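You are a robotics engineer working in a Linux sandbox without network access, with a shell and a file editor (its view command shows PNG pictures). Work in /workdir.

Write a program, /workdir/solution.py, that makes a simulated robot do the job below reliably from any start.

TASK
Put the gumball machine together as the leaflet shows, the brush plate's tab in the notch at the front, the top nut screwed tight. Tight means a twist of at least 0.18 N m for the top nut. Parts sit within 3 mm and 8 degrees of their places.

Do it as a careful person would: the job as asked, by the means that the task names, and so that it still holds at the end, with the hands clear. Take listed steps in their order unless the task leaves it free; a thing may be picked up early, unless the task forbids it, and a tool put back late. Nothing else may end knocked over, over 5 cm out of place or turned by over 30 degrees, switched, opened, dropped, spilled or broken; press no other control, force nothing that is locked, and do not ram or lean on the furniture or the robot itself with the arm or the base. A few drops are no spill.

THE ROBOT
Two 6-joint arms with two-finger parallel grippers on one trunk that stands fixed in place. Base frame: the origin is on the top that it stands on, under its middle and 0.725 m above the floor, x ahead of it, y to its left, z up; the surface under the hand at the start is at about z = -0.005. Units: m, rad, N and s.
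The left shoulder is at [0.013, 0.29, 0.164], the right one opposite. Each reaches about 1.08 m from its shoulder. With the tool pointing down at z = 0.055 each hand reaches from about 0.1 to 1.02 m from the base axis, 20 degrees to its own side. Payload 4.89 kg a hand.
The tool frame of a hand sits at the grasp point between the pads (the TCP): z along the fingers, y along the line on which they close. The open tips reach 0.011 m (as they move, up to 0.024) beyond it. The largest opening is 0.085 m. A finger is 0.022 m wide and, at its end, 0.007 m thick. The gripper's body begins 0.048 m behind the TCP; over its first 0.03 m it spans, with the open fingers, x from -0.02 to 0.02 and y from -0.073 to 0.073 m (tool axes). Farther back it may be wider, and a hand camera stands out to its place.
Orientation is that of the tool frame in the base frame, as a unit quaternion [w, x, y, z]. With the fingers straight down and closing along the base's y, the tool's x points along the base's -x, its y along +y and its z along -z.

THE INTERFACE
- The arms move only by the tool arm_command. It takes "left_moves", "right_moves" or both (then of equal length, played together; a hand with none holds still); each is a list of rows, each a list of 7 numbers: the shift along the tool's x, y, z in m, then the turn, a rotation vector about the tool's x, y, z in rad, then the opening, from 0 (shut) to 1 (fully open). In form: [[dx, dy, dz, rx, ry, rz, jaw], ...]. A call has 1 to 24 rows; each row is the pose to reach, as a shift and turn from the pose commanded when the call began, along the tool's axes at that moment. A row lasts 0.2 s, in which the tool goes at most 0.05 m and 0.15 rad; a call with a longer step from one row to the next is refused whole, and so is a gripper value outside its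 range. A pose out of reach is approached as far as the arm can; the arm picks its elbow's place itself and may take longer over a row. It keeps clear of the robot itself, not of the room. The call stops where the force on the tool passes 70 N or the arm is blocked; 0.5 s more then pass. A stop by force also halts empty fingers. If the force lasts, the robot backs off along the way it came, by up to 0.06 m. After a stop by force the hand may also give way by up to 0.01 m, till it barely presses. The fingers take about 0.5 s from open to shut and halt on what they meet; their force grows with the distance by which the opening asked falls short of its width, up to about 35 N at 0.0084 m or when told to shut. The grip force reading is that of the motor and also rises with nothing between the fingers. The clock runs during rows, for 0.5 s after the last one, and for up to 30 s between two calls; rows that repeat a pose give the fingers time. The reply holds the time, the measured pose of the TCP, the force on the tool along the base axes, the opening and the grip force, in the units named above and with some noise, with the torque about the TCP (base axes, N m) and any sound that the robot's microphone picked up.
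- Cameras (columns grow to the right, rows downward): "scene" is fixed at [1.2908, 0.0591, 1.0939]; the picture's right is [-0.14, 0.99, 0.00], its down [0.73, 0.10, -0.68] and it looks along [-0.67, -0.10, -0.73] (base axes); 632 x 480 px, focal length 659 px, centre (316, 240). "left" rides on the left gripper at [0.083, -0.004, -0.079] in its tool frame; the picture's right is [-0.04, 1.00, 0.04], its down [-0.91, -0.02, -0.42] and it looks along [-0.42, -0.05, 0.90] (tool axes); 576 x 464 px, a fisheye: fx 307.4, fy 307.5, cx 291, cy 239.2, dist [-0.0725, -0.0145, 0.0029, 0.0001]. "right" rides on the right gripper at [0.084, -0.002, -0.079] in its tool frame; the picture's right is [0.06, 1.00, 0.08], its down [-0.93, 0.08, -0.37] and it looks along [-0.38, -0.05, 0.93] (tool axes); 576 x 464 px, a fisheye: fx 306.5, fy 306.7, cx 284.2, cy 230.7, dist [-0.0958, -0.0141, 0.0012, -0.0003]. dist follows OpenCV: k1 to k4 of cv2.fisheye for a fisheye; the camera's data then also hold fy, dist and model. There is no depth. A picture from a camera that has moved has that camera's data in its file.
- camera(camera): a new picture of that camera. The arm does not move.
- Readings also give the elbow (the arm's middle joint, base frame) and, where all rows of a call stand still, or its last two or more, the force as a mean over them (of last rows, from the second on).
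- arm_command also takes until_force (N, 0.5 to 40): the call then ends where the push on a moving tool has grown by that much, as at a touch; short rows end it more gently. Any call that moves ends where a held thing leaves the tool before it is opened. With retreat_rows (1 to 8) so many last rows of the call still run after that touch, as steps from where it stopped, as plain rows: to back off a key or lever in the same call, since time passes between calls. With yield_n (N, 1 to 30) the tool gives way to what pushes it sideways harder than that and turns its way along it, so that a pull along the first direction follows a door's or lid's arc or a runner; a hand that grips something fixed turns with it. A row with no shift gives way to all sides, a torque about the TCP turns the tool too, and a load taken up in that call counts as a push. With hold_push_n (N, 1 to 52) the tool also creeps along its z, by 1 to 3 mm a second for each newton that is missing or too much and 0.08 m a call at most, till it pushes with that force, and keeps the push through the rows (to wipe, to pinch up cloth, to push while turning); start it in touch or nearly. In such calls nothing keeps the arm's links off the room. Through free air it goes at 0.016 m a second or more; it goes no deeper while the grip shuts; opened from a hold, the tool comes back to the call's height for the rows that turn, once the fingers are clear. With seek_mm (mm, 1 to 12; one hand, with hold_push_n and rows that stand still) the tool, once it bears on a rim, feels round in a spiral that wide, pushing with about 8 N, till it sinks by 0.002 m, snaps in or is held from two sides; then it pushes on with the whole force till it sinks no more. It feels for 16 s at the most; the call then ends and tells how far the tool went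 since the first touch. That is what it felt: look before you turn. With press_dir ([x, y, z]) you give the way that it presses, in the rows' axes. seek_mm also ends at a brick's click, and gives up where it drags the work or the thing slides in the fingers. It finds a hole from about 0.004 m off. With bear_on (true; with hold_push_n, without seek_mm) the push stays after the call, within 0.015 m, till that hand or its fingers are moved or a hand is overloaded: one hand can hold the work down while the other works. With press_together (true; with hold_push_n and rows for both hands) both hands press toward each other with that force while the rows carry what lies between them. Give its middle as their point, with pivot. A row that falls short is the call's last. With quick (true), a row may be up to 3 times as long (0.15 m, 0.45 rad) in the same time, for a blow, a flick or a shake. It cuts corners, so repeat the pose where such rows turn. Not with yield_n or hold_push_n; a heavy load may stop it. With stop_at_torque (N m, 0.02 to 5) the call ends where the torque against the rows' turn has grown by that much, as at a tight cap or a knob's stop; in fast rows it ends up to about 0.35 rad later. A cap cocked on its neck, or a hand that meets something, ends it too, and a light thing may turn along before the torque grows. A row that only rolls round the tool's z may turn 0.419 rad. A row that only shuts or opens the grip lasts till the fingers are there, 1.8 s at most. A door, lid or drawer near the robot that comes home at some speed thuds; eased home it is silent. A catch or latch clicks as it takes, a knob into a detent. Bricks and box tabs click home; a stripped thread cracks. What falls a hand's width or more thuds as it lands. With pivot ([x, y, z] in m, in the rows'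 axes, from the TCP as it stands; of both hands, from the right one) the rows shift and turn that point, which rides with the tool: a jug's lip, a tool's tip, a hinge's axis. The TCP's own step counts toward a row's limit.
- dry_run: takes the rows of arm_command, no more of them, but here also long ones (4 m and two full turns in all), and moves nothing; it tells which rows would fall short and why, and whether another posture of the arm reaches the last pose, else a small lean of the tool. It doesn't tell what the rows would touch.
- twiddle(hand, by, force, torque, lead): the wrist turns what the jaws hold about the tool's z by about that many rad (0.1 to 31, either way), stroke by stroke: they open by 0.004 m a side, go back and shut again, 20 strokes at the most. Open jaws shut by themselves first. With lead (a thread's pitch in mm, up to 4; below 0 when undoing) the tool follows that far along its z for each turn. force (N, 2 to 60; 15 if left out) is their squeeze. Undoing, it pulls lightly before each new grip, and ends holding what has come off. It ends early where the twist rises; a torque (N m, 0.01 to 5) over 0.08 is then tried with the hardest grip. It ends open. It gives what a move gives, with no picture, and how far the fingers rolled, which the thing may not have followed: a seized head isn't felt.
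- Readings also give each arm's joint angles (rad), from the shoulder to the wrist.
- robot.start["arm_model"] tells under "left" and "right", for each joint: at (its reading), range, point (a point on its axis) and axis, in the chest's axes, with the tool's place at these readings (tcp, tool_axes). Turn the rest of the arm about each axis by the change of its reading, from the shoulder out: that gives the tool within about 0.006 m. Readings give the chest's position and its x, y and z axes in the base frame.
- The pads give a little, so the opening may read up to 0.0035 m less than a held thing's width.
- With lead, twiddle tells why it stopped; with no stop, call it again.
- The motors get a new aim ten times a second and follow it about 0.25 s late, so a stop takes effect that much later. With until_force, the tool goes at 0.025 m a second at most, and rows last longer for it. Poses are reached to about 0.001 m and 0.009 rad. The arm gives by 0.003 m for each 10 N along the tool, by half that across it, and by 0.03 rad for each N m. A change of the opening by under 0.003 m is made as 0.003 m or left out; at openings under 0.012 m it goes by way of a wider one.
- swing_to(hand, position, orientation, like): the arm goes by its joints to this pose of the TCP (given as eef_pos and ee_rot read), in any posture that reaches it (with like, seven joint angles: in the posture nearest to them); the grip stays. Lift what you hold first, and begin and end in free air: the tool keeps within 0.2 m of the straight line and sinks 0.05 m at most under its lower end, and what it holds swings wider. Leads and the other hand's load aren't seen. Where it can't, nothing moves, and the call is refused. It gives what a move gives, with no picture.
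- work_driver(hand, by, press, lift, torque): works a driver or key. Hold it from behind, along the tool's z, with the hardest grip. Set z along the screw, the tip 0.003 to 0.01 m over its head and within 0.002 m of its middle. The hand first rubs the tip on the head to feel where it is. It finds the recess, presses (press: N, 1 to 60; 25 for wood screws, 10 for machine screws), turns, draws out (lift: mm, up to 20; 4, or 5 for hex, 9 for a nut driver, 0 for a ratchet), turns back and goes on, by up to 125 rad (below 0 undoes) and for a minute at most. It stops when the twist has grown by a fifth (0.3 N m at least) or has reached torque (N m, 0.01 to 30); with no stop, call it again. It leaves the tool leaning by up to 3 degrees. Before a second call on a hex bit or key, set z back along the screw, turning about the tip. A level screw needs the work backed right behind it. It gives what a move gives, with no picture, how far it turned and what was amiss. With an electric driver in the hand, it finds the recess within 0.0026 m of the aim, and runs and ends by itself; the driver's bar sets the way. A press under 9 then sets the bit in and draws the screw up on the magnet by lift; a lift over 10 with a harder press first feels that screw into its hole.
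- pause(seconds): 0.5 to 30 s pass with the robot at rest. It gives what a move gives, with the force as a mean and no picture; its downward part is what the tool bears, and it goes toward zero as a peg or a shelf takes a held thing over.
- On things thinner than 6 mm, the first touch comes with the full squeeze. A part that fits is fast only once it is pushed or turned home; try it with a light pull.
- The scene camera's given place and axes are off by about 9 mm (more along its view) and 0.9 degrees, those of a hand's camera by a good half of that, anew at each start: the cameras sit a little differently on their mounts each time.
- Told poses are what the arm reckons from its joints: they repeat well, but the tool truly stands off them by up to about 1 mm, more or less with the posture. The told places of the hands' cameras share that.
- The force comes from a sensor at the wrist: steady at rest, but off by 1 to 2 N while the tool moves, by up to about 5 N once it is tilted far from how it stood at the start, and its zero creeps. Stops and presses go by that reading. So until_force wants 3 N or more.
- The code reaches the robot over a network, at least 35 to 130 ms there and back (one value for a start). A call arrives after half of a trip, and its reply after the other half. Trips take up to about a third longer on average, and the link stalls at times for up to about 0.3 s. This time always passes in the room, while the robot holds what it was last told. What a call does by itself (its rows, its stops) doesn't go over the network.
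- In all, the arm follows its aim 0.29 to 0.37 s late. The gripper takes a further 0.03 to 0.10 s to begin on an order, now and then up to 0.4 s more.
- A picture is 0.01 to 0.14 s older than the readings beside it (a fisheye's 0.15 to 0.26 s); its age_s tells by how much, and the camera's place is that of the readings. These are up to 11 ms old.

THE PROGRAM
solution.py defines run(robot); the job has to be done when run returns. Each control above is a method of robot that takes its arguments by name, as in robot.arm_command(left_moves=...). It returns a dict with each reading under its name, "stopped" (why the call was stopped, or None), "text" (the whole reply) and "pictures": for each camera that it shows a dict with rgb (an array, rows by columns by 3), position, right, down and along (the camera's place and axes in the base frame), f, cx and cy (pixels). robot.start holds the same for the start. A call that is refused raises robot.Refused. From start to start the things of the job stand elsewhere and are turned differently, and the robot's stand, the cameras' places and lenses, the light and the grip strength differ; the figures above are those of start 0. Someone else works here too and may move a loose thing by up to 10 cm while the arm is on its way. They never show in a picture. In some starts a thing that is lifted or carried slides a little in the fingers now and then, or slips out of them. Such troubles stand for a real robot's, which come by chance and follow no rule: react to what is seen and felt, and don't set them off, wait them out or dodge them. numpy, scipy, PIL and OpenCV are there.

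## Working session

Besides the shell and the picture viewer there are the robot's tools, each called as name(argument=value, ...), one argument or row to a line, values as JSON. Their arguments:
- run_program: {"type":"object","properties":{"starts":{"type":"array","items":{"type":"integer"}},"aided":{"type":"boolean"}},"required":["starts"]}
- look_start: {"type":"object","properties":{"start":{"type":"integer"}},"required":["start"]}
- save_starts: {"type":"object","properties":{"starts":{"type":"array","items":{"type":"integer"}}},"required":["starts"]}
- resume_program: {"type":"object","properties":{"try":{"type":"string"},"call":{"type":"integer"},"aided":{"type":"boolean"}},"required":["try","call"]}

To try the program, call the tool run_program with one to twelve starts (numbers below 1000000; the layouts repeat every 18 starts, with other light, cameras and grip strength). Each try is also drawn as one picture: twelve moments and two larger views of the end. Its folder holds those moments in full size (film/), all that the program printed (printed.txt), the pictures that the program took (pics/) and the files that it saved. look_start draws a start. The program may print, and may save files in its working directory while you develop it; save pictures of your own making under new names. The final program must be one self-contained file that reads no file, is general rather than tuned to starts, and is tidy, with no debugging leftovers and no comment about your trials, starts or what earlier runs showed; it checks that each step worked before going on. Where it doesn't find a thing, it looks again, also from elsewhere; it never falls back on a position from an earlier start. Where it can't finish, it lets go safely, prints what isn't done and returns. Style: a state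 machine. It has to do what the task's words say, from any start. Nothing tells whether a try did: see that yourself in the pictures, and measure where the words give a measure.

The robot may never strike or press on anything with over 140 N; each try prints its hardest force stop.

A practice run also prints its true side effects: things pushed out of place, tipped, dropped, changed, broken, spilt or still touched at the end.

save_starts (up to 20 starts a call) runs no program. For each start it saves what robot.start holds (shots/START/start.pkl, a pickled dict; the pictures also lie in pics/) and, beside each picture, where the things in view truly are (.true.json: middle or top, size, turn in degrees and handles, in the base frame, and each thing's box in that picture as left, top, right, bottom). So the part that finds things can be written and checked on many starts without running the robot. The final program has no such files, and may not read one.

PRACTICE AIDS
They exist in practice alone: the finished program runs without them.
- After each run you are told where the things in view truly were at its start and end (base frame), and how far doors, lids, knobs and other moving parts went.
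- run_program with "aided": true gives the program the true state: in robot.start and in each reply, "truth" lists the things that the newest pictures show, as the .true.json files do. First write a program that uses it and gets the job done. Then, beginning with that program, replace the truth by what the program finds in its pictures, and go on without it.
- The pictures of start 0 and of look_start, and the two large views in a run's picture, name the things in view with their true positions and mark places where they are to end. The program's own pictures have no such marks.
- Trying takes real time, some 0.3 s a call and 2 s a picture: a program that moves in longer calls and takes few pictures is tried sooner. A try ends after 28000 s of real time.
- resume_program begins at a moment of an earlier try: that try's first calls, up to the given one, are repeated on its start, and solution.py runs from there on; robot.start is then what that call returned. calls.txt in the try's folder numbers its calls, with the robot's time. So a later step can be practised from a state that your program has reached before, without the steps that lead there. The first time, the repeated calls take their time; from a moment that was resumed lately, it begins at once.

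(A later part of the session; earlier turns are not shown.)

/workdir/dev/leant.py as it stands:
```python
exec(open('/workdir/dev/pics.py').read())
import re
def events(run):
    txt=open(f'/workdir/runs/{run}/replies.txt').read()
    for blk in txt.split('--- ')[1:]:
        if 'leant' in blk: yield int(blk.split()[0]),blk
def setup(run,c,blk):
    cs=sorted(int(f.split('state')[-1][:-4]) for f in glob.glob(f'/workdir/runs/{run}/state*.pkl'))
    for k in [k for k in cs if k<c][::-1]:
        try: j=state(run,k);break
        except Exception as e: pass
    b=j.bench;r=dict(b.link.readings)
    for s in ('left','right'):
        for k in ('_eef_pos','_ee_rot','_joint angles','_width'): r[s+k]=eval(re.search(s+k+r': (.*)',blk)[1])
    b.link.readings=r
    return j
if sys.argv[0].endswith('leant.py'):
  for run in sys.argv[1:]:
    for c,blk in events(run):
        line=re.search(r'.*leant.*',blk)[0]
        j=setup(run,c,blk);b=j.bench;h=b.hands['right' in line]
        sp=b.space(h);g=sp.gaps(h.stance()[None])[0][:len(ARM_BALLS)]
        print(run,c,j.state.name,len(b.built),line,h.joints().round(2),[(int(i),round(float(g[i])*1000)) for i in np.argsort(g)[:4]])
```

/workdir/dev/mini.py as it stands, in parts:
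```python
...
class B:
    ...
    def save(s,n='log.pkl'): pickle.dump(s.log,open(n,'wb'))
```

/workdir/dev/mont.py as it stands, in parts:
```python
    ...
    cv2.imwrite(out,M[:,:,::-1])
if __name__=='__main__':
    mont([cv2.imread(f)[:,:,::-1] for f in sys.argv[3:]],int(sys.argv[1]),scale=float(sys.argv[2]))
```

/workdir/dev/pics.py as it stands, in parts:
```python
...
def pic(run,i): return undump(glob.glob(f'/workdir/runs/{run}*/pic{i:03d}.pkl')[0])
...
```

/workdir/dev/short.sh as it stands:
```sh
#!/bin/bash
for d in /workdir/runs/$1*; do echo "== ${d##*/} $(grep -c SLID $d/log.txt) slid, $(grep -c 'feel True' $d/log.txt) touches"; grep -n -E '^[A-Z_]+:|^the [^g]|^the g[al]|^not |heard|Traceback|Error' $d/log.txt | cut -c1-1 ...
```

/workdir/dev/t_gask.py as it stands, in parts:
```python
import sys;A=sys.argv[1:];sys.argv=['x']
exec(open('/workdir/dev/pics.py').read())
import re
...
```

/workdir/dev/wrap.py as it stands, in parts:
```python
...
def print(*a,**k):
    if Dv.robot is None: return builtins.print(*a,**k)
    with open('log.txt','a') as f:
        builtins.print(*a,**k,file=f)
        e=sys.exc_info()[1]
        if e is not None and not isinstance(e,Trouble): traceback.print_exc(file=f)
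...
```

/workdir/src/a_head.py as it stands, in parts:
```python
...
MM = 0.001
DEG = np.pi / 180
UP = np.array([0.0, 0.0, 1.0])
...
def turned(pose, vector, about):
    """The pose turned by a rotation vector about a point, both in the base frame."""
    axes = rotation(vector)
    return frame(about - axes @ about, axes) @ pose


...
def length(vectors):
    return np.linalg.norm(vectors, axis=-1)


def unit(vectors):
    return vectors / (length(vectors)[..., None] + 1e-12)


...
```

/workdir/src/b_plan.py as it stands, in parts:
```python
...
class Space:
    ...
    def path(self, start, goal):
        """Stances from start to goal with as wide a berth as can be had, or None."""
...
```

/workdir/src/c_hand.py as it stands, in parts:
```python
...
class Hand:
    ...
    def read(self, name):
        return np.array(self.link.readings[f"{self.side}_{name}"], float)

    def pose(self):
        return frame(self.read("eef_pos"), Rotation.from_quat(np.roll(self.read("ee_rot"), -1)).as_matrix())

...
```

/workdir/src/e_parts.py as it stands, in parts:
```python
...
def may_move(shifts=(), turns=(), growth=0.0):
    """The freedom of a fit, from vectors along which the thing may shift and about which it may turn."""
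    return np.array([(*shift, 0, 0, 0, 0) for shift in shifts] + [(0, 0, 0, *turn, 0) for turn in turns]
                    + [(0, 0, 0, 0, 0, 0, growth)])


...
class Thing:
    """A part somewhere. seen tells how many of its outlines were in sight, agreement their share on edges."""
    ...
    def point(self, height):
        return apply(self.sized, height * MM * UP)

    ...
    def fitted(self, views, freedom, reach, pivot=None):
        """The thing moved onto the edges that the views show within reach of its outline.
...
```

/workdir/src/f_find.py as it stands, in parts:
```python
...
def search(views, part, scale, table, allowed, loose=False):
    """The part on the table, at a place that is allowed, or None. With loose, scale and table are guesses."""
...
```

run_program(
  starts=[692,696,697,698,699,700,701,702,703,704,705,706],
  aided=true,
)

```text
start 692: the program ran to its end; ended at 895 s after 388 calls; force stops 0; side effects: none; picture: runs/080_start692/film.png
truly, at the start (base frame, m): candy wheel middle [0.16, 0.651, 0.004], turned -121.0 degrees; brush plate middle [0.198, 0.315, -0.001], turned -176.0 degrees; rod sleeve middle [0.257, 0.852, 0.031], turned -130.0 degrees; gasket middle [0.159, 0.846, -0.006], turned -106.0 degrees; globe middle [0.158, 0.148, 0.049], turned -172.0 degrees; gumball machine lid middle [0.34, 0.686, 0.006], turned 154.0 degrees; top nut middle [0.342, 0.241, 0.002], turned 68.0 degrees; thumb nut middle [0.404, -0.049, 0.004], turned 157.0 degrees; thumb nut middle [0.415, -0.099, 0.004], turned -180.0 degrees; leaflet middle [0.568, 0.791, 0.122], turned -104.0 degrees; thumb nut middle [0.406, -0.164, 0.004], turned 179.0 degrees; scrap tray middle [0.241, -0.058, 0.004], turned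 -83.0 degrees; leaflet middle [0.593, -0.246, 0.122], turned -91.0 degrees
truly, at the end (base frame, m): candy wheel middle [0.265, 0.474, 0.077], turned -111.0 degrees; brush plate middle [0.25, 0.481, 0.083], turned -112.0 degrees; rod sleeve middle [0.264, 0.474, 0.133], turned -153.0 degrees; gasket middle [0.265, 0.475, 0.067], turned -115.0 degrees; globe middle [0.264, 0.474, 0.129], turned -85.0 degrees; gumball machine lid middle [0.264, 0.474, 0.198], turned 131.0 degrees; top nut middle [0.264, 0.474, 0.226], turned -43.0 degrees; gumball machine base middle [0.259, 0.476, 0.107], turned -112.0 degrees

start 696: the program ran to its end; ended at 1201 s after 696 calls; force stops 0; side effects: gum globe is still touched; picture: runs/080_start696/film.png
truly, at the start (base frame, m): candy wheel middle [0.253, 0.481, 0.013], turned 106.0 degrees; brush plate middle [0.22, 0.115, 0.008], turned -93.0 degrees; rod sleeve middle [0.36, 0.407, 0.04], turned 86.0 degrees; gasket middle [0.245, 0.655, 0.003], turned -143.0 degrees; globe middle [0.198, -0.024, 0.057], turned 178.0 degrees; gumball machine lid middle [0.42, 0.256, 0.015], turned 175.0 degrees; top nut middle [0.319, 0.195, 0.011], turned -151.0 degrees; thumb nut middle [0.41, -0.24, 0.012], turned 148.0 degrees; gumball machine base middle [0.274, 0.303, 0.114], turned -79.0 degrees; thumb nut middle [0.43, -0.293, 0.012], turned -171.0 degrees; leaflet middle [0.562, 0.599, 0.141], turned -85.0 degrees
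truly, at the end (base frame, m): candy wheel middle [0.281, 0.305, 0.085], turned 40.0 degrees; brush plate middle [0.267, 0.302, 0.091], turned -80.0 degrees; rod sleeve middle [0.281, 0.305, 0.14], turned 71.0 degrees; gasket middle [0.281, 0.305, 0.075], turned 142.0 degrees; globe middle [0.285, 0.304, 0.139], turned -107.0 degrees; gumball machine lid middle [0.42, 0.256, 0.015], turned 175.0 degrees; top nut middle [0.319, 0.195, 0.011], turned -151.0 degrees; leaflet middle [0.562, 0.599, 0.141], turned -85.0 degrees; thumb nut middle [0.41, -0.24, 0.012], turned 148.0 degrees; thumb nut middle [0.43, -0.293, 0.012], turned -171.0 degrees; thumb nut middle [0.421, -0.359, 0.012], turned 164.0 degrees; leaflet middle [0.601, -0.438, 0.141], turned -92.0 degrees; scrap tray middle [0.23, -0.268, 0.012], turned -97.0 degrees

start 697: the program ran to its end; ended at 985 s after 418 calls; force stops 0; side effects: none; picture: runs/080_start697/film.png
truly, at the start (base frame, m): candy wheel middle [0.84, -0.054, 0.011], turned -133.0 degrees; brush plate middle [0.806, 0.057, 0.006], turned -89.0 degrees; rod sleeve middle [0.821, -0.338, 0.037], turned 127.0 degrees; gasket middle [0.727, -0.433, 0.001], turned 24.0 degrees; globe middle [0.634, 0.244, 0.055], turned 49.0 degrees; gumball machine lid middle [0.613, -0.285, 0.013], turned -1.0 degrees; top nut middle [0.642, 0.066, 0.009], turned 135.0 degrees; leaflet middle [0.403, -0.401, 0.132], turned 92.0 degrees; gumball machine base middle [0.653, -0.078, 0.111], turned 82.0 degrees; scrap tray middle [0.653, 0.456, 0.009], turned 71.0 degrees; thumb nut middle [0.438, 0.446, 0.011], turned 8.0 degrees; thumb nut middle [0.449, 0.501, 0.011], turned -36.0 degrees
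truly, at the end (base frame, m): candy wheel middle [0.647, -0.077, 0.082], turned 85.0 degrees; brush plate middle [0.662, -0.078, 0.088], turned 82.0 degrees; rod sleeve middle [0.647, -0.077, 0.136], turned 148.0 degrees; gasket middle [0.648, -0.076, 0.072], turned 53.0 degrees; globe middle [0.646, -0.076, 0.133], turned 27.0 degrees; gumball machine lid middle [0.647, -0.077, 0.2], turned 21.0 degrees; top nut middle [0.647, -0.077, 0.227], turned 176.0 degrees; leaflet middle [0.403, -0.401, 0.132], turned 92.0 degrees

start 698: the program ran to its end; ended at 1190 s after 481 calls; force stops 0; side effects: none; picture: runs/080_start698/film.png
truly, at the start (base frame, m): candy wheel middle [0.132, -0.277, 0.008], turned 150.0 degrees; brush plate middle [0.231, -0.104, 0.002], turned 4.0 degrees; rod sleeve middle [0.258, -0.392, 0.037], turned 134.0 degrees; gasket middle [0.413, -0.405, -0.003], turned 110.0 degrees; globe middle [0.175, 0.106, 0.056], turned 54.0 degrees; gumball machine lid middle [0.565, -0.251, 0.01], turned -44.0 degrees; top nut middle [0.149, -0.125, 0.006], turned 37.0 degrees; leaflet middle [0.272, -0.649, 0.132], turned 132.0 degrees; gumball machine base middle [0.321, -0.209, 0.118], turned 130.0 degrees
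truly, at the end (base frame, m): candy wheel middle [0.317, -0.213, 0.085], turned 9.0 degrees; brush plate middle [0.33, -0.203, 0.092], turned 129.0 degrees; rod sleeve middle [0.316, -0.213, 0.145], turned 173.0 degrees; gasket middle [0.316, -0.212, 0.074], turned -173.0 degrees; globe middle [0.318, -0.213, 0.142], turned -1.0 degrees; gumball machine lid middle [0.317, -0.214, 0.215], turned -36.0 degrees; top nut middle [0.317, -0.213, 0.245], turned 173.0 degrees; gumball machine base middle [0.322, -0.209, 0.118], turned 129.0 degrees

start 699: the program ran to its end; ended at 1136 s after 507 calls; force stops 0; side effects: none; picture: runs/080_start699/film.png
truly, at the start (base frame, m): candy wheel middle [0.435, 0.321, 0.011], turned -13.0 degrees; brush plate middle [0.187, 0.288, 0.005], turned -14.0 degrees; rod sleeve middle [0.295, 0.557, 0.04], turned 67.0 degrees; gasket middle [0.397, 0.773, 0.0], turned -30.0 degrees; globe middle [0.282, 0.103, 0.059], turned -64.0 degrees; gumball machine lid middle [0.451, 0.548, 0.013], turned 163.0 degrees; top nut middle [0.424, 0.236, 0.009], turned 136.0 degrees; thumb nut middle [0.417, -0.15, 0.009], turned -151.0 degrees; thumb nut middle [0.398, -0.195, 0.009], turned -155.0 degrees; scrap tray middle [0.279, -0.144, 0.008], turned -100.0 degrees; thumb nut middle [0.398, -0.267, 0.009], turned 141.0 degrees
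truly, at the end (base frame, m): candy wheel middle [0.313, 0.413, 0.089], turned 129.0 degrees; brush plate middle [0.298, 0.42, 0.096], turned -115.0 degrees; rod sleeve middle [0.313, 0.413, 0.149], turned 30.0 degrees; gasket middle [0.312, 0.413, 0.078], turned -52.0 degrees; globe middle [0.313, 0.412, 0.146], turned -2.0 degrees; gumball machine lid middle [0.314, 0.412, 0.219], turned 144.0 degrees; top nut middle [0.313, 0.413, 0.249], turned 77.0 degrees; gumball machine base middle [0.307, 0.416, 0.121], turned -115.0 degrees; scrap tray middle [0.279, -0.144, 0.008], turned -100.0 degrees; thumb nut middle [0.417, -0.15, 0.009], turned -151.0 degrees; thumb nut middle [0.398, -0.195, 0.009], turned -155.0 degrees; leaflet middle [0.652, 0.539, 0.134], turned -101.0 degrees

start 700: the program ran to its end; ended at 892 s after 395 calls; force stops 0; side effects: none; picture: runs/080_start700/film.png
truly, at the start (base frame, m): candy wheel middle [0.376, -0.098, 0.009], turned -7.0 degrees; brush plate middle [0.398, 0.164, 0.004], turned 96.0 degrees; rod sleeve middle [0.367, -0.206, 0.035], turned 161.0 degrees; gasket middle [0.037, -0.227, 0.0], turned -45.0 degrees; globe middle [0.446, 0.365, 0.052], turned 10.0 degrees; gumball machine lid middle [0.136, -0.067, 0.011], turned -130.0 degrees; top nut middle [0.294, 0.284, 0.008], turned -19.0 degrees; scrap tray middle [0.608, 0.502, 0.009], turned 51.0 degrees; thumb nut middle [0.492, 0.564, 0.009], turned -38.0 degrees; thumb nut middle [0.533, 0.607, 0.009], turned -83.0 degrees; gumball machine base middle [0.275, 0.063, 0.108], turned 24.0 degrees; thumb nut middle [0.571, 0.662, 0.009], turned -35.0 degrees
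truly, at the end (base frame, m): candy wheel middle [0.272, 0.068, 0.079], turned 24.0 degrees; brush plate middle [0.278, 0.054, 0.085], turned 24.0 degrees; rod sleeve middle [0.272, 0.068, 0.132], turned -126.0 degrees; gasket middle [0.273, 0.069, 0.069], turned -167.0 degrees; globe middle [0.272, 0.067, 0.129], turned 1.0 degrees; gumball machine lid middle [0.272, 0.068, 0.194], turned -115.0 degrees; top nut middle [0.272, 0.068, 0.221], turned -60.0 degrees; gumball machine base middle [0.275, 0.063, 0.108], turned 24.0 degrees

start 701: the program ran to its end; ended at 896 s after 371 calls; force stops 0; side effects: none; picture: runs/080_start701/film.png
truly, at the start (base frame, m): candy wheel middle [0.595, -0.124, 0.01], turned 39.0 degrees; brush plate middle [0.726, -0.482, 0.005], turned 22.0 degrees; rod sleeve middle [0.789, -0.344, 0.037], turned -48.0 degrees; gasket middle [0.581, -0.643, 0.0], turned 141.0 degrees; globe middle [0.738, 0.021, 0.055], turned 100.0 degrees; gumball machine lid middle [0.563, -0.411, 0.012], turned -4.0 degrees; top nut middle [0.47, -0.192, 0.008], turned 87.0 degrees; thumb nut middle [0.509, 0.271, 0.01], turned -10.0 degrees; scrap tray middle [0.698, 0.272, 0.008], turned 81.0 degrees; thumb nut middle [0.507, 0.326, 0.01], turned -59.0 degrees; leaflet middle [0.3, -0.435, 0.121], turned 93.0 degrees; gumball machine base middle [0.616, -0.273, 0.112], turned 140.0 degrees; thumb nut middle [0.526, 0.388, 0.01], turned 21.0 degrees
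truly, at the end (base frame, m): candy wheel middle [0.613, -0.279, 0.082], turned 19.0 degrees; brush plate middle [0.622, -0.267, 0.088], turned 141.0 degrees; rod sleeve middle [0.613, -0.279, 0.138], turned -40.0 degrees; gasket middle [0.612, -0.278, 0.072], turned 177.0 degrees; globe middle [0.612, -0.278, 0.134], turned 79.0 degrees; gumball machine lid middle [0.613, -0.279, 0.202], turned 30.0 degrees; top nut middle [0.612, -0.278, 0.229], turned 108.0 degrees; leaflet middle [0.3, -0.435, 0.121], turned 93.0 degrees; thumb nut middle [0.509, 0.271, 0.01], turned -10.0 degrees; thumb nut middle [0.507, 0.326, 0.01], turned -59.0 degrees; leaflet middle [0.293, 0.484, 0.121], turned 84.0 degrees; gumball machine base middle [0.616, -0.274, 0.112], turned 140.0 degrees

start 702: the program ran to its end; ended at 983 s after 414 calls; force stops 0; side effects: none; picture: runs/080_start702/film.png
truly, at the start (base frame, m): candy wheel middle [0.52, -0.192, 0.009], turned 179.0 degrees; brush plate middle [0.373, 0.004, 0.003], turned 74.0 degrees; rod sleeve middle [0.24, -0.238, 0.036], turned -81.0 degrees; gasket middle [0.639, -0.306, -0.001], turned -49.0 degrees; globe middle [0.166, 0.175, 0.053], turned -151.0 degrees; gumball machine lid middle [0.489, -0.347, 0.011], turned -23.0 degrees; top nut middle [0.21, -0.124, 0.007], turned 105.0 degrees; leaflet middle [0.356, -0.508, 0.123], turned 146.0 degrees; gumball machine base middle [0.324, -0.137, 0.111], turned -175.0 degrees
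truly, at the end (base frame, m): candy wheel middle [0.326, -0.144, 0.081], turned -176.0 degrees; brush plate middle [0.324, -0.128, 0.087], turned -174.0 degrees; rod sleeve middle [0.325, -0.144, 0.136], turned -66.0 degrees; gasket middle [0.325, -0.144, 0.071], turned -37.0 degrees; globe middle [0.326, -0.143, 0.133], turned 163.0 degrees; gumball machine lid middle [0.325, -0.144, 0.201], turned 7.0 degrees; top nut middle [0.325, -0.143, 0.228], turned -38.0 degrees

start 703: the program ran to its end; ended at 1022 s after 442 calls; force stops 0; side effects: none; picture: runs/080_start703/film.png
truly, at the start (base frame, m): candy wheel middle [0.226, -0.279, 0.009], turned 146.0 degrees; brush plate middle [0.273, -0.051, 0.004], turned 157.0 degrees; rod sleeve middle [0.496, -0.221, 0.037], turned 144.0 degrees; gasket middle [0.762, -0.349, -0.001], turned 98.0 degrees; globe middle [0.175, 0.133, 0.056], turned 65.0 degrees; gumball machine lid middle [0.462, -0.427, 0.011], turned 150.0 degrees; top nut middle [0.147, -0.052, 0.007], turned 162.0 degrees; gumball machine base middle [0.345, -0.166, 0.116], turned 121.0 degrees; leaflet middle [0.338, -0.6, 0.118], turned 130.0 degrees
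truly, at the end (base frame, m): candy wheel middle [0.341, -0.169, 0.085], turned -1.0 degrees; brush plate middle [0.355, -0.16, 0.091], turned 121.0 degrees; rod sleeve middle [0.341, -0.169, 0.143], turned 157.0 degrees; gasket middle [0.341, -0.169, 0.074], turned 112.0 degrees; globe middle [0.341, -0.169, 0.139], turned 16.0 degrees; gumball machine lid middle [0.341, -0.169, 0.21], turned -166.0 degrees; top nut middle [0.34, -0.169, 0.239], turned -58.0 degrees; leaflet middle [0.338, -0.6, 0.118], turned 130.0 degrees; gumball machine base middle [0.345, -0.166, 0.116], turned 121.0 degrees

start 704: the program ran to its end; ended at 1302 s after 522 calls; force stops 0; side effects: none; picture: runs/080_start704/film.png
truly, at the start (base frame, m): candy wheel middle [0.556, -0.26, 0.014], turned 133.0 degrees; brush plate middle [0.311, -0.02, 0.008], turned -138.0 degrees; rod sleeve middle [0.516, -0.036, 0.043], turned -104.0 degrees; gasket middle [0.782, -0.4, 0.003], turned 8.0 degrees; globe middle [0.165, 0.069, 0.062], turned -151.0 degrees; gumball machine lid middle [0.503, -0.401, 0.016], turned 33.0 degrees; top nut middle [0.267, -0.283, 0.012], turned -42.0 degrees; leaflet middle [0.361, -0.572, 0.131], turned 146.0 degrees; gumball machine base middle [0.381, -0.187, 0.124], turned 163.0 degrees
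truly, at the end (base frame, m): candy wheel middle [0.379, -0.193, 0.092], turned 159.0 degrees; brush plate middle [0.385, -0.177, 0.098], turned 162.0 degrees; rod sleeve middle [0.38, -0.193, 0.152], turned -115.0 degrees; gasket middle [0.381, -0.193, 0.081], turned 22.0 degrees; globe middle [0.38, -0.193, 0.148], turned 166.0 degrees; gumball machine lid middle [0.38, -0.193, 0.221], turned 74.0 degrees; top nut middle [0.112, -0.229, 0.011], turned 116.0 degrees; thumb nut middle [-0.123, 0.045, 0.013], turned 24.0 degrees; thumb nut middle [-0.166, 0.089, 0.013], turned 58.0 degrees; scrap tray middle [-0.028, 0.179, 0.011], turned 139.0 degrees; thumb nut middle [-0.214, 0.14, 0.013], turned 55.0 degrees

start 705: the program ran to its end; ended at 949 s after 368 calls; force stops 0; side effects: none; picture: runs/080_start705/film.png
truly, at the start (base frame, m): candy wheel middle [0.448, -0.024, 0.009], turned 105.0 degrees; brush plate middle [0.268, -0.093, 0.004], turned 116.0 degrees; rod sleeve middle [0.361, -0.319, 0.036], turned 82.0 degrees; gasket middle [0.667, -0.366, -0.001], turned -10.0 degrees; globe middle [0.151, 0.087, 0.054], turned 31.0 degrees; gumball machine lid middle [0.563, -0.269, 0.011], turned 130.0 degrees; top nut middle [0.141, -0.203, 0.007], turned -49.0 degrees; leaflet middle [0.329, -0.608, 0.121], turned 141.0 degrees; gumball machine base middle [0.366, -0.188, 0.112], turned 162.0 degrees
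truly, at the end (base frame, m): candy wheel middle [0.364, -0.194, 0.082], turned 42.0 degrees; brush plate middle [0.37, -0.179, 0.088], turned 162.0 degrees; rod sleeve middle [0.364, -0.194, 0.138], turned 110.0 degrees; gasket middle [0.365, -0.193, 0.072], turned 14.0 degrees; globe middle [0.364, -0.195, 0.135], turned -25.0 degrees; gumball machine lid middle [0.365, -0.194, 0.203], turned 144.0 degrees; top nut middle [0.364, -0.194, 0.232], turned -112.0 degrees; thumb nut middle [-0.125, 0.081, 0.009], turned 47.0 degrees

start 706: the program ran to its end; ended at 981 s after 408 calls; force stops 0; side effects: none; picture: runs/080_start706/film.png
truly, at the start (base frame, m): candy wheel middle [0.716, -0.394, 0.008], turned -66.0 degrees; brush plate middle [0.785, -0.167, 0.003], turned -48.0 degrees; rod sleeve middle [0.495, -0.259, 0.036], turned -133.0 degrees; gasket middle [0.699, -0.649, -0.002], turned 154.0 degrees; globe middle [0.542, 0.045, 0.054], turned -3.0 degrees; gumball machine lid middle [0.555, -0.48, 0.01], turned -31.0 degrees; top nut middle [0.689, -0.059, 0.006], turned 88.0 degrees; gumball machine base middle [0.63, -0.251, 0.113], turned 41.0 degrees; scrap tray middle [0.707, 0.275, 0.007], turned 116.0 degrees; thumb nut middle [0.503, 0.286, 0.007], turned -40.0 degrees; thumb nut middle [0.529, 0.345, 0.007], turned -26.0 degrees; thumb nut middle [0.513, 0.419, 0.007], turned -40.0 degrees
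truly, at the end (base frame, m): candy wheel middle [0.627, -0.246, 0.083], turned -79.0 degrees; brush plate middle [0.637, -0.258, 0.089], turned 42.0 degrees; rod sleeve middle [0.627, -0.246, 0.14], turned -143.0 degrees; gasket middle [0.627, -0.247, 0.072], turned -175.0 degrees; globe middle [0.627, -0.247, 0.136], turned -34.0 degrees; gumball machine lid middle [0.627, -0.246, 0.206], turned 31.0 degrees; top nut middle [0.626, -0.247, 0.235], turned -18.0 degrees; leaflet middle [0.271, -0.487, 0.124], turned 79.0 degrees
```

```bash
cd /workdir && dev/short.sh 080; grep -c leant runs/080*/replies.txt | grep -v ":0"; tail -qn1 runs/080*/log.txt | sort | uniq -c; df -h /workdir | tail -1
```

```text
== 080_start692 1 slid, 36 touches
== 080_start696 8 slid, 165 touches
102:LOWER: the candy wheel does not go down to its seat
142:CARRY: the brush plate slipped out of the fingers
284:LOWER: the globe does not go down to its seat
326:LOWER: the globe does not go down to its seat
345:the globe is not where it was
365:LOWER: the globe met something above its guide
374:LOWER: the globe met something above its guide
377:SET_DOWN: no free way for the left arm
380:SET_DOWN: no free way for the left arm
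383:SET_DOWN: no free way for the left arm
386:SET_DOWN: no free way for the left arm
389:SET_DOWN: no free way for the left arm
392:SET_DOWN: no free way for the left arm
395:SET_DOWN: no free way for the left arm
398:SET_DOWN: no free way for the left arm
401:SET_DOWN: no free way for the left arm
404:not fitted: globe, lid, top nut
== 080_start697 0 slid, 45 touches
== 080_start698 5 slid, 21 touches
66:GRASP: the rod sleeve has slid in the fingers
117:    ! 213 heard: thud
119:CARRY: the gasket slipped out of the fingers
224:GRASP: the top nut has slid in the fingers
== 080_start699 4 slid, 67 touches
190:LOWER: the globe does not go down to its seat
211:INSPECT: the globe does not show in its place
== 080_start700 1 slid, 17 touches
69:CARRY: the rod sleeve slipped out of the fingers
191:the top nut is not where it was
== 080_start701 1 slid, 15 touches
== 080_start702 1 slid, 15 touches
95:CARRY: the gasket slipped out of the fingers
== 080_start703 4 slid, 50 touches
86:LOWER: the brush plate does not go down to its seat
== 080_start704 3 slid, 23 touches
181:GRASP: the top nut does not show in the fingers
204:SET_DOWN: the top nut slipped out of the fingers
227:SEEK: not found: top nut
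250:SEEK: not found: top nut
273:SEEK: not found: top nut
277:not fitted: top nut
== 080_start705 0 slid, 14 touches
169:APPROACH: no free way for the left arm
== 080_start706 0 slid, 27 touches
7:the candy wheel is not where it was
runs/080_start696/replies.txt:5
      1 not fitted: globe, lid, top nut
      1 not fitted: top nut
     10 the gumball machine is put together
/dev/vda        252G   22G   60G  27% /
```

```bash
cd /workdir && cat > dev/cl.sh <<'E'
#!/bin/bash
# condensed log: cl.sh RUN from to
sed -n "$2,$3p" /workdir/runs/$1*/log.txt | sed 's/  */ /g; s/ real [0-9]*//' | awk '/feel (True|False)/{s=s (($2=="True")?"":"~") $4 " "; next} {if(s)print "  h: " s; s=""; print}' | cut -c1-${4:-150}
E
chmod +x dev/cl.sh; dev/cl.sh 080_start696 228 384; python dev/leant.py 080_start696
```

```text
  h: 80.7 80.8 
[call 442 t 773] 3 INSPECT
 fit base pic 81 agree 0.68 seen 2.43 shift [ 0.2 -0.3 0.1] yaw -0.5 true-est [0. 0. 0.] tall -1 yaw 1
 sits True gasket pic 81 agree 0.90 seen 3.0 off [ 0.2 0.2 -0.5] tilt 3.6 yaw -0.0 true-est [0. 0. 1.] tall -1
[call 448 t 779] 3 NEXT
[call 448 t 779] 4 CHOOSE
 grip left (42, -1) 1 yaws 307 375 room 83 
[call 448 t 779] 4 SIGHT
 fit base pic 84 agree 0.67 seen 1.93 shift [-0.1 -0.1 0.1] yaw 0.8 true-est [0. 1. 0.] tall -1 yaw 0
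[call 456 t 798] 4 APPROACH
 fit globe pic 85 agree 0.83 seen 0.85 shift [-0.3 -0.8 0. ] yaw 0.0 true-est [0. 0. 0.] tall -0
 fit globe pic 86 agree 0.70 seen 0.86 shift [0.8 0.3 0. ] yaw 0.0 true-est [-1. 0. 0.] tall -0
[call 460 t 805] 4 GRASP
 fit globe pic 87 agree 0.47 seen 0.61 shift [-1.8 -2.1 0. ] yaw 0.0 true-est [0. 0. 3.] tall +10
 hold pic 88 agree 0.46 free 0.52 slide [ 0.1 0.8 -0.8] turn [0.6 0.4 0.5] true-est [ 1. -0. 3.] tall +12
[call 468 t 815] 4 CARRY
 route [[0.2, -0.03, 0.04, -0.91], [0.24, 0.13, 0.04, 0.26], [0.24, 0.13, 0.26, 0.26], [0.28, 0.3, 0.26, 0.26]]
[call 470 t 825] 4 AIM
 hold pic 89 agree 0.43 free 0.58 slide [-1. 0.3 -1. ] turn [0.1 0.7 0.1] true-est [-1. -0. 0.] tall +11
 fit base pic 89 agree 0.69 seen 0.61 shift [0.2 0.1 0. ] yaw -0.9 true-est [0. 0. 0.] tall -1 yaw 1
 hold pic 90 agree 0.43 free 0.58 slide [-0.1 0.4 -0.4] turn [0.2 0.6 0.2] true-est [-1. -0. 0.] tall +8
[call 473 t 827] 4 LOWER
 SLID pic 91 agree 0.50 free 0.55 slide [-2.2 -0.6 6.8] turn [-3.5 -0.7 -2.9] true-est [-0. -2. 2.] tall +1
  h: 94.1 94.6 94.3 93.9 93.6 94.0 94.5 94.1 93.8 93.7 93.7 94.1 94.1 93.9 94.1 94.2 94.3 93.8 94.1 93.8 93.2 93.5 93.4 94.0 93.5 94.2 93.9 93.6 94.0 
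LOWER: the globe does not go down to its seat
[call 540 t 909] 4 RETRY
[call 541 t 916] 4 SIGHT
 fit base pic 94 agree 0.62 seen 1.98 shift [ 0.1 -0.3 0.4] yaw 0.1 true-est [ 0. 1. -0.] tall -1 yaw 0
[call 546 t 923] 4 AIM
 SLID pic 95 agree 0.42 free 0.52 slide [-0.3 0.3 1.6] turn [-1.3 0.1 -1.1] true-est [-3. -2. 1.] tall +10
 fit base pic 95 agree 0.70 seen 1.00 shift [-0.1 -0.3 0. ] yaw -0.5 true-est [0. 1. 0.] tall -1 yaw 1
 hold pic 96 agree 0.41 free 0.58 slide [-0. -0.2 0.8] turn [-0.5 -0.3 -0.5] true-est [-2. -3. 1.] tall +13
[call 549 t 925] 4 LOWER
 hold pic 97 agree 0.42 free 0.47 slide [-0. 0. 0.2] turn [-0.1 0.6 -0.1] true-est [-1. -2. 1.] tall +15
  h: 95.6 95.5 96.0 95.6 95.9 95.9 94.9 94.9 95.0 95.7 95.8 95.5 95.7 94.6 94.5 94.4 94.3 95.2 95.6 95.4 95.8 95.6 96.2 96.2 95.3 95.5 95.5 94.6 94.6 
LOWER: the globe does not go down to its seat
[call 616 t 1008] 4 RECOVER
[call 617 t 1016] 4 SET_DOWN
 route planner
 SLID pic 98 agree 0.37 free 0.41 slide [-9. 0.2 15. ] turn [-3.2 -6.1 -2.3] true-est [-0. 5. 7.] tall +29
  h: -0.9 
[call 625 t 1036] 4 SEEK
 fit base pic 100 agree 0.77 seen 1.93 shift [0.1 0.3 0.3] yaw -0.2 true-est [ 0. 1. -0.] tall -1 yaw 0
 find globe pic 100 False
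 find globe pic 100 False
 find globe pic 101 ('0.93', 0.0, array([ 0.1999, -0.0198, 0.0568]), array([0., 0., 1.]), 'true-est [0. 1. 0.] tall -0')
 find globe pic 103 ('0.76', 0.0, array([ 0.1995, -0.0196, 0.0568]), array([0., 0., 1.]), 'true-est [0. 1. 0.] tall -0')
[call 635 t 1057] 4 CHOOSE
 grip left (42, -1) -1 yaws 7 82 room 63 
[call 635 t 1057] 4 SIGHT
 fit base pic 106 agree 0.60 seen 1.92 shift [0. 0.3 0.5] yaw 0.2 true-est [ 0. 0. -0.] tall -1 yaw 0
[call 642 t 1075] 4 APPROACH
 fit globe pic 107 agree 0.86 seen 0.85 shift [ 0.4 -0. 0. ] yaw 0.0 true-est [0. 1. 0.] tall -0
 fit globe pic 108 agree 0.02 seen 0.87 shift [-0. 4.6 0. ] yaw 0.0 true-est [-67. -5. 0.] tall -0
the globe is not where it was
 find globe pic 108 ('0.67', 0.0, array([ 0.1327, -0.02 , 0.0568]), array([0., 0., 1.]), 'true-est [0. 0. 0.] tall -0')
 find globe pic 110 ('0.80', 0.0, array([ 0.1328, -0.0201, 0.0568]), array([0., 0., 1.]), 'true-est [0. 0. 0.] tall -0')
[call 653 t 1098] 4 CHOOSE
 grip left (42, -1) -1 yaws 7 82 room 63 
[call 653 t 1098] 4 SIGHT
 fit base pic 113 agree 0.65 seen 2.00 shift [-0.2 0.3 2.1] yaw 0.0 true-est [ 0. 0. -2.] tall -1 yaw 0
[call 659 t 1113] 4 APPROACH
 fit globe pic 114 agree 0.76 seen 0.85 shift [ 0. -0. 0.] yaw 0.0 true-est [0. 0. 0.] tall -0
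 fit globe pic 115 agree 0.65 seen 0.87 shift [-0.3 0.1 0. ] yaw 0.0 true-est [0. 0. 0.] tall -0
[call 664 t 1122] 4 GRASP
 fit globe pic 116 agree 0.36 seen 0.61 shift [-1. 2.9 0. ] yaw 0.0 true-est [ 1. -1. 3.] tall +9
 SLID pic 117 agree 0.47 free 0.51 slide [-0.1 -1.1 -1.5] turn [-0.9 0.9 -0.8] true-est [ 1. -0. 3.] tall +11
[call 672 t 1132] 4 CARRY
 route planner
[call 674 t 1144] 4 AIM
 hold pic 118 agree 0.29 free 0.46 slide [-0.1 -0.6 1.3] turn [ 0.9 -0.6 0.8] true-est [ 1. -2. -5.] tall +4
 fit base pic 118 agree 0.81 seen 0.58 shift [-0.1 -0.3 0. ] yaw 0.2 true-est [1. 0. 0.] tall -1 yaw -0
 hold pic 119 agree 0.34 free 0.47 slide [-0.7 -0.8 0. ] turn [0.4 0.4 0.4] true-est [-0. -1. -4.] tall +5
[call 677 t 1146] 4 LOWER
LOWER: the globe met something above its guide
[call 678 t 1151] 4 RETRY
[call 679 t 1156] 4 SIGHT
 fit base pic 122 agree 0.66 seen 1.98 shift [ 0.2 -0.4 -0.2] yaw -0.4 true-est [0. 0. 0.] tall -1 yaw 1
[call 684 t 1162] 4 AIM
 SLID pic 123 agree 0.48 free 0.56 slide [-5.3 0. 8.3] turn [0.5 3.6 0.3] true-est [2. 0. 2.] tall +7
 fit base pic 123 agree 0.63 seen 0.98 shift [0. 0.1 0. ] yaw 0.2 true-est [0. 0. 0.] tall -1 yaw 0
 hold pic 124 agree 0.44 free 0.44 slide [ 0.1 -0.7 0. ] turn [-0.1 -0.1 -0.1] true-est [1. 1. 2.] tall +3
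[call 687 t 1165] 4 LOWER
LOWER: the globe met something above its guide
[call 689 t 1172] 4 RECOVER
[call 690 t 1178] 4 SET_DOWN
SET_DOWN: no free way for the left arm
[call 690 t 1178] 4 RECOVER
[call 690 t 1178] 4 SET_DOWN
SET_DOWN: no free way for the left arm
[call 690 t 1178] 4 RECOVER
[call 690 t 1178] 4 SET_DOWN
SET_DOWN: no free way for the left arm
[call 690 t 1178] 4 RECOVER
080_start696 678 LOWER 4 the left upper arm leant on something, up to 7 N [-0.62 -0.53  2.13  1.06  1.07  0.67] [(21, 101), (3, 114), (7, 115), (22, 125)]
080_start696 689 LOWER 4 the left upper arm leant on something, up to 10 N [-0.58 -0.54  2.16  1.16  1.1   0.74] [(21, 95), (7, 121), (22, 123), (3, 124)]
080_start696 691 SET_DOWN 4 the left upper arm leant on something, up to 8 N [-0.58 -0.53  2.16  1.15  1.1   0.74] [(21, 96), (7, 121), (22, 123), (3, 123)]
080_start696 694 SET_DOWN 4 the left upper arm leant on something, up to 5 N [-0.58 -0.54  2.14  1.12  1.1   0.74] [(21, 95), (7, 121), (22, 122), (3, 123)]
080_start696 695 SET_DOWN 4 the left upper arm leant on something, up to 17 N [-0.59 -0.31  1.65  1.33  1.57  0.85] [(7, 105), (8, 115), (3, 123), (9, 138)]
```

```bash
cd /workdir && cat > dev/t_globe0.py <<'E'
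import glob,os,re
for d in sorted(glob.glob('/workdir/runs/0[4-9]*')):
    f=d+'/log.txt' if os.path.exists(d+'/log.txt') else d+'/printed.txt'
    if not os.path.exists(f): continue
    t=open(f).read()
    m=re.search(r'true-est \[.*? +(\S+)\] tall (\S+)\n\[[^\n]* 4 GRASP\n(.*?)(RELEASE|RETRY|RECOVER)',t,re.S) if 0 else re.search(r'(\S+)\] tall (\S+)\n\[[^\n]* 4 GRASP\n((?:.|\n)*?)(RELEASE|RETRY|RECOVER)',t)
    if not m: continue
    g=re.findall(r'grip (\w)\w+ \((\d+), \S+ (\S+)',t[:m.start()])
    H=[float(x) for x in re.findall(r'feel True h (\S+)',m[3])]
    print(os.path.basename(d).replace('start',''),''.join(g[-1]) if g else '','z',m[1],m[2],'tall',' '.join(('*' if l.startswith('    SLID') else '')+l.split('tall ')[1] for l in m[3].split('\n') if 'tall' in l and 'base' not in l),'taps',sum(h>90 for h in H),sum(80<h<=90 for h in H),'end',H[-1:] ,m[4][:3] if m[4]!='RELEASE' else '')
E
python dev/t_globe0.py | sed 's/+//g'
```

```text
041_80 l42-1 z -1. -1 tall 0 0 1 2 1 taps 0 0 end [77.7] 
041_81 r421 z 1. -1 tall 3 3 5 4 1 taps 0 0 end [78.0] 
041_82 r421 z 1. -2 tall 11 11 10 10 *3 taps 0 7 end [82.5] 
041_84 l421 z 1. 0 tall 7 *10 11 0 0 taps 0 0 end [78.7] 
041_85 r42-1 z -0. -1 tall 1 1 4 2 1 taps 0 0 end [77.8] 
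041_86 r42-1 z -2. -0 tall 2 2 1 2 1 taps 0 0 end [78.2] 
041_87 l42-1 z -0. -1 tall 2 3 4 1 1 taps 0 0 end [78.6] 
041_88 r42-1 z -1. -0 tall 1 1 2 -0 1 taps 0 0 end [77.9] 
041_89 r42-1 z 0. -0 tall 2 *4 7 -0 1 taps 0 0 end [77.9] 
044_150 r42-1 z 0. -0 tall 2 5 6 -0 1 taps 0 0 end [78.4] 
044_151 r42-1 z -0. -1 tall 6 *9 10 -0 1 taps 0 0 end [77.8] 
044_152 l42-1 z 1. -0 tall 5 *7 9 1 2 taps 0 0 end [78.0] 
044_154 r421 z -1. -2 tall 0 0 2 -1 1 taps 0 0 end [78.3] 
044_155 r42-1 z 0. -0 tall 3 4 4 -0 1 taps 0 0 end [78.2] 
044_156 l421 z 1. 0 tall 4 *8 9 1 1 taps 0 0 end [78.1] 
044_157 r42-1 z 2. -1 tall 13 11 *11 2 1 taps 0 0 end [78.5] 
044_158 r42-1 z 0. -1 tall 1 2 *3 9 *10 taps 1 0 end [77.6] 
044_159 l42-1 z -1. 0 tall 2 3 3 3 2 taps 0 0 end [78.3] 
044_160 r42-1 z -0. -1 tall 1 1 2 1 0 taps 0 0 end [78.2] 
044_161 r42-1 z -0. 0 tall 3 *6 8 1 1 taps 0 0 end [77.5] 
045_162 r42-1 z 2. -1 tall 9 10 11 10 6 taps 0 0 end [77.6] 
045_163 r42-1 z -1. -0 tall 2 4 5 1 3 taps 0 0 end [78.6] 
045_164 r421 z -1. -0 tall 3 5 3 3 4 taps 0 9 end [80.8] 
045_165 r42-1 z -1. -1 tall 2 4 6 *8 1 taps 0 0 end [78.4] 
045_166 r42-1 z 1. -1 tall 11 11 12 *1 5 taps 1 0 end [76.6] 
045_167 r421 z 2. -1 tall 9 12 11 5 5 taps 4 0 end [77.7] 
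045_180 r42-1 z 1. -1 tall 4 *7 8 2 1 taps 0 0 end [77.6] 
045_181 r42-1 z -0. -1 tall 1 2 2 1 0 taps 0 0 end [77.5] 
045_182 r421 z -1. -1 tall 3 4 5 2 *2 taps 0 1 end [78.5] 
045_183 r42-1 z -1. -1 tall 4 5 7 1 3 taps 0 0 end [77.9] 
045_184 r42-1 z 1. -1 tall 6 8 12 2 3 taps 8 9 end [81.3] 
045_185 r421 z 0. -1 tall 3 *5 taps 0 0 end [] REC
063_302 r42-1 z -0. -1 tall -1 0 1 2 1 taps 0 0 end [78.3] 
063_303 l42-1 z -2. -0 tall 2 2 2 2 2 taps 0 0 end [78.3] 
063_310 r42-1 z -2. -0 tall 3 5 5 2 1 taps 0 0 end [78.4] 
063_313 r42-1 z -2. -1 tall 2 3 4 2 2 taps 0 0 end [77.9] 
064_401 r421 z -2. -0 tall 4 2 2 2 2 taps 0 0 end [78.8] 
064_402 r42-1 z 1. -0 tall 1 4 *7 -0 -0 taps 0 7 end [80.6] 
064_403 r42-1 z -1. -1 tall 3 *8 8 -1 -0 taps 0 0 end [77.6] 
064_405 r421 z -3. 0 tall 1 *6 6 1 0 taps 0 0 end [78.3] 
064_406 r421 z -1. -2 tall 0 2 2 12 taps 0 0 end [] REC
064_407 r42-1 z -1. -0 tall 2 1 -0 1 1 taps 0 0 end [77.8] 
064_408 l421 z -0. -0 tall 3 5 6 3 4 taps 20 0 end [78.3] 
064_409 r42-1 z -2. -0 tall 2 2 5 2 2 taps 0 0 end [78.7] 
064_410 r42-1 z -1. -0 tall 2 1 1 3 3 taps 0 0 end [78.7] 
064_411 l42-1 z -1. -1 tall 2 3 4 2 2 taps 0 0 end [78.0] 
064_412 r42-1 z -2. -0 tall 4 4 6 1 2 taps 0 0 end [77.7] 
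066_500 r42-1 z -1. -1 tall 2 2 4 1 1 taps 0 0 end [77.9] 
066_501 l42-1 z -1. -0 tall 2 4 5 1 *2 taps 0 7 end [80.7] 
066_502 r42-1 z 0. -0 tall 4 5 5 3 2 taps 0 0 end [78.4] 
066_503 r42-1 z 1. -1 tall 1 1 4 -1 0 taps 0 0 end [77.7] 
066_504 r42-1 z -0. -0 tall 5 7 6 10 9 taps 28 0 end [78.1] 
066_505 r42-1 z -0. -1 tall 1 1 3 0 1 taps 0 0 end [78.1] 
066_506 r421 z -0. -1 tall 3 8 6 2 1 taps 0 7 end [80.8] 
066_507 r42-1 z -0. -1 tall 2 2 3 -0 -0 taps 0 0 end [77.8] 
066_509 r421 z -1. -1 tall 2 1 1 1 1 taps 0 0 end [78.3] 
066_510 r42-1 z -2. 0 tall 1 0 1 2 2 taps 0 0 end [78.2] 
066_511 r42-1 z -1. -1 tall 3 5 *6 1 1 taps 5 7 end [82.2] 
074_620 l42-1 z -0. 0 tall 3 3 5 2 1 taps 0 0 end [78.0] 
076_612 r42-1 z 1. -1 tall 8 9 3 2 *2 taps 0 0 end [77.9] 
076_613 r42-1 z -1. -1 tall 1 1 taps 0 0 end [] REC
076_615 r42-1 z -0. -1 tall 3 4 6 2 -0 taps 0 0 end [77.8] 
076_620 l42-1 z -0. 1 tall 4 5 7 2 2 taps 0 0 end [78.6] 
076_621 r421 z -0. -1 tall 0 2 0 0 0 taps 0 0 end [78.8] 
076_638 l42-1 z 1. -1 tall 3 6 6 5 3 taps 0 0 end [77.7] 
078_620 l42-1 z -1. 0 tall 3 4 5 3 2 taps 0 0 end [80.0] 
078_638 l42-1 z 1. -1 tall 5 6 8 4 4 taps 0 0 end [77.4] 
078_656 l42-1 z -1. -0 tall 2 5 6 2 2 taps 0 0 end [78.0] 
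080_692 l42-1 z 0. -0 tall 2 2 2 2 1 taps 15 0 end [77.8] 
080_696 l421 z 0. -0 tall 10 12 11 8 *1 taps 32 0 end [94.0] RET
080_697 r42-1 z 2. -1 tall 1 2 4 0 1 taps 0 0 end [78.6] 
080_698 r42-1 z -1. -1 tall 1 2 4 1 4 taps 0 7 end [83.4] 
080_699 l42-1 z 2. -1 tall 18 16 15 16 16 taps 32 0 end [92.7] RET
080_700 r42-1 z -1. -1 tall 3 4 5 0 0 taps 0 0 end [77.7] 
080_701 r42-1 z 1. -0 tall 2 3 5 1 2 taps 0 0 end [78.0] 
080_702 r42-1 z -3. 0 tall 3 3 5 2 2 taps 0 0 end [78.3] 
080_703 r42-1 z -1. -1 tall 1 1 *9 -1 1 taps 0 0 end [78.1] 
080_704 r421 z -1. -1 tall 2 2 3 1 2 taps 0 0 end [78.0] 
080_705 r42-1 z -1. -1 tall 3 3 5 1 1 taps 0 0 end [77.7] 
080_706 r42-1 z 1. -1 tall 7 9 10 8 7 taps 11 0 end [77.6] 
```

```bash
cd /workdir && cat > dev/t_globe.py <<'E'
import sys;A=sys.argv[1:];sys.argv=['x']
exec(open('/workdir/dev/pics.py').read())
import re
Thing.fitted=_fit
num=lambda s:np.array(s.strip('[]').split(),float)*MM
def seqs():
  for d in sorted(glob.glob('/workdir/runs/0[4-9]*')):
    f=d+'/log.txt' if os.path.exists(d+'/log.txt') else d+'/printed.txt'
    if not os.path.exists(f): continue
    m=re.search(r' 4 GRASP\n((?:.|\n)*?)(RELEASE|RETRY|RECOVER)',open(f).read())
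    if not m: continue
    L=re.findall(r'(?:fit globe|hold|SLID) pic (\d+).*tall (\S+)',m[1])
    try: P=[(pic(os.path.basename(d),int(i)),int(t)) for i,t in L]
    except Exception: continue
    if len(P)>=4: yield os.path.basename(d).replace('start',''),P
def tilts(t,T,side):
    ac=T[:3,1]*side;ah=unit(np.cross(T[:3,1],UP));return np.array([t.pose[:3,2]@unit(ac*[1,1,0]),t.pose[:3,2]@ah])/DEG
if __name__=='__main__':
 rows=[]
 for run,P in seqs():
    p0=P[0][0];l0=p0['held'];side=p0['grip']['side'];out=[]
    for p,tall in P:
        T=p['tool'];t=replace(l0,pose=T@l0.pose);v=p['view'];ac=T[:3,1];ah=np.cross(ac,UP)
        pv=t.point(107.5)+side*48.3*MM*t.scale*ac;r=[tall]
        for fr in (may_move([.0005*ac,.002*ah,.002*UP],[.05*ac,.05*ah]),may_move([.0005*ac,.002*ah,.002*UP],[.01*ac,.05*ah])):
            best=max((replace(t,pose=turned(t.pose,a*DEG*ah,pv)).fitted([v],fr,0.002,pv).fitted([v],fr,0,pv) for a in (0,-3,3)),key=lambda x:x.agreement)
            r+=[best.agreement*10,*tilts(best,T,side)]
        rows.append(r);out.append('%d: %.0f %.1f %.1f'%(r[0],*r[1:4]))
    if max(t for _,t in P)>9 or run[:3]=='080': print(run,' | '.join(out),flush=True)
 R=np.array(rows);np.save('/tmp/globe.npy',R)
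 for k in (1,4):
    th=length(R[:,k+1:k+3]);c=np.polyfit(R[:,0],th,1);print(R[:,k].mean(),c,np.std(th-np.polyval(c,R[:,0])),'upright ones',R[R[:,0]<=0][:,k+1:k+3].mean(0),R[R[:,0]<=0][:,k+1:k+3].std(0))
E
python dev/t_globe.py
```

```text
041_82 11: 7 3.7 -0.1 | 11: 7 3.7 -0.3 | 10: 4 3.3 -0.4 | 10: 5 3.5 -0.4 | 3: 4 -4.0 -1.2
041_84 7: 7 2.7 0.2 | 10: 7 3.4 -0.6 | 11: 6 3.4 -0.2 | 0: 6 0.4 -0.2 | 0: 6 0.8 -0.2
044_151 6: 8 2.1 -0.2 | 9: 8 2.9 -0.3 | 10: 6 3.0 0.1 | 0: 6 0.0 -0.4 | 1: 5 -3.3 0.3
044_157 13: 6 5.6 -0.2 | 11: 7 4.9 -0.2 | 11: 5 4.8 -0.1 | 2: 6 0.0 0.5 | 1: 5 0.2 0.5
044_158 1: 6 0.8 -0.4 | 2: 5 1.3 -0.5 | 3: 5 -4.5 0.7 | 9: 5 -4.0 1.3 | 10: 3 -1.3 1.2
045_162 9: 7 3.4 -0.5 | 10: 8 3.7 -0.7 | 11: 7 3.9 -1.4 | 10: 6 3.3 -0.7 | 6: 5 2.4 -1.2
045_166 11: 8 3.7 -0.3 | 11: 8 3.6 -0.4 | 12: 6 3.9 -1.5 | 1: 6 0.1 -0.7 | 5: 5 2.0 -0.2
045_167 9: 7 3.3 -0.3 | 12: 7 3.6 0.2 | 11: 6 3.9 -0.8 | 5: 6 1.9 -0.9 | 5: 5 1.2 2.3
045_184 6: 6 2.1 -0.5 | 8: 6 2.9 -0.2 | 12: 5 3.4 -1.5 | 2: 4 0.9 0.1 | 3: 5 -3.0 1.8
064_406 0: 6 0.6 -0.0 | 2: 7 1.1 0.1 | 2: 5 1.5 -0.0 | 12: 2 -3.0 -1.1
066_504 5: 6 2.1 -0.2 | 7: 6 2.8 -0.6 | 6: 6 -0.8 -0.3 | 10: 5 3.3 -0.7 | 9: 5 4.3 -0.1
080_692 2: 7 0.9 -0.1 | 2: 7 0.9 -0.4 | 2: 6 0.6 -0.2 | 2: 6 0.1 -0.4 | 1: 4 -3.8 -1.1
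080_696 10: 8 3.8 -0.4 | 12: 7 3.9 -0.8 | 11: 7 3.6 -1.3 | 8: 5 -2.5 -0.6 | 1: 6 -1.5 -1.9
080_697 1: 7 1.0 -0.2 | 2: 6 1.4 -0.4 | 4: 6 1.8 -0.0 | 0: 6 0.2 0.0 | 1: 5 -3.6 -0.1
080_698 1: 5 -2.3 -0.3 | 2: 4 -0.4 -0.5 | 4: 4 -1.1 -0.3 | 1: 4 -0.4 -0.5 | 4: 3 -2.4 0.1
080_699 18: 7 6.0 -0.2 | 16: 7 5.1 0.2 | 15: 5 5.1 -0.6 | 16: 6 5.4 -0.7 | 16: 4 5.2 0.6
080_700 3: 6 1.5 -0.3 | 4: 6 1.7 -0.5 | 5: 6 2.1 -0.0 | 0: 6 0.0 -0.5 | 0: 5 -2.0 2.0
080_701 2: 8 1.0 -0.2 | 3: 8 1.3 -0.6 | 5: 7 1.4 0.2 | 1: 6 -0.1 0.2 | 2: 6 -0.6 0.7
080_702 3: 7 1.0 -0.4 | 3: 7 1.3 -0.5 | 5: 6 1.6 0.1 | 2: 6 0.4 -0.2 | 2: 4 -0.9 2.0
080_703 1: 6 0.8 -0.3 | 1: 6 0.9 -0.4 | 9: 3 -3.2 -0.2 | -1: 6 0.4 -0.1 | 1: 4 0.1 2.1
080_704 2: 7 1.1 -0.0 | 2: 7 1.2 -0.3 | 3: 6 1.0 -0.5 | 1: 6 -0.2 -0.2 | 2: 5 -3.2 -0.4
080_705 3: 8 1.3 -0.6 | 3: 7 1.5 -1.0 | 5: 6 1.2 0.4 | 1: 7 0.3 -0.0 | 1: 5 0.1 0.5
080_706 7: 7 2.9 -0.2 | 9: 7 3.3 -0.4 | 10: 6 3.5 -1.0 | 8: 6 2.8 -0.9 | 7: 4 -0.5 0.1
5.8145042510902964 [0.2368 0.9147] 0.9594550799274482 upright ones [-0.3183  0.047 ] [1.2817 0.6438]
5.816507129341111 [0.2384 0.876 ] 0.9386123983565723 upright ones [-0.2975  0.0633] [1.2977 0.6353]
```

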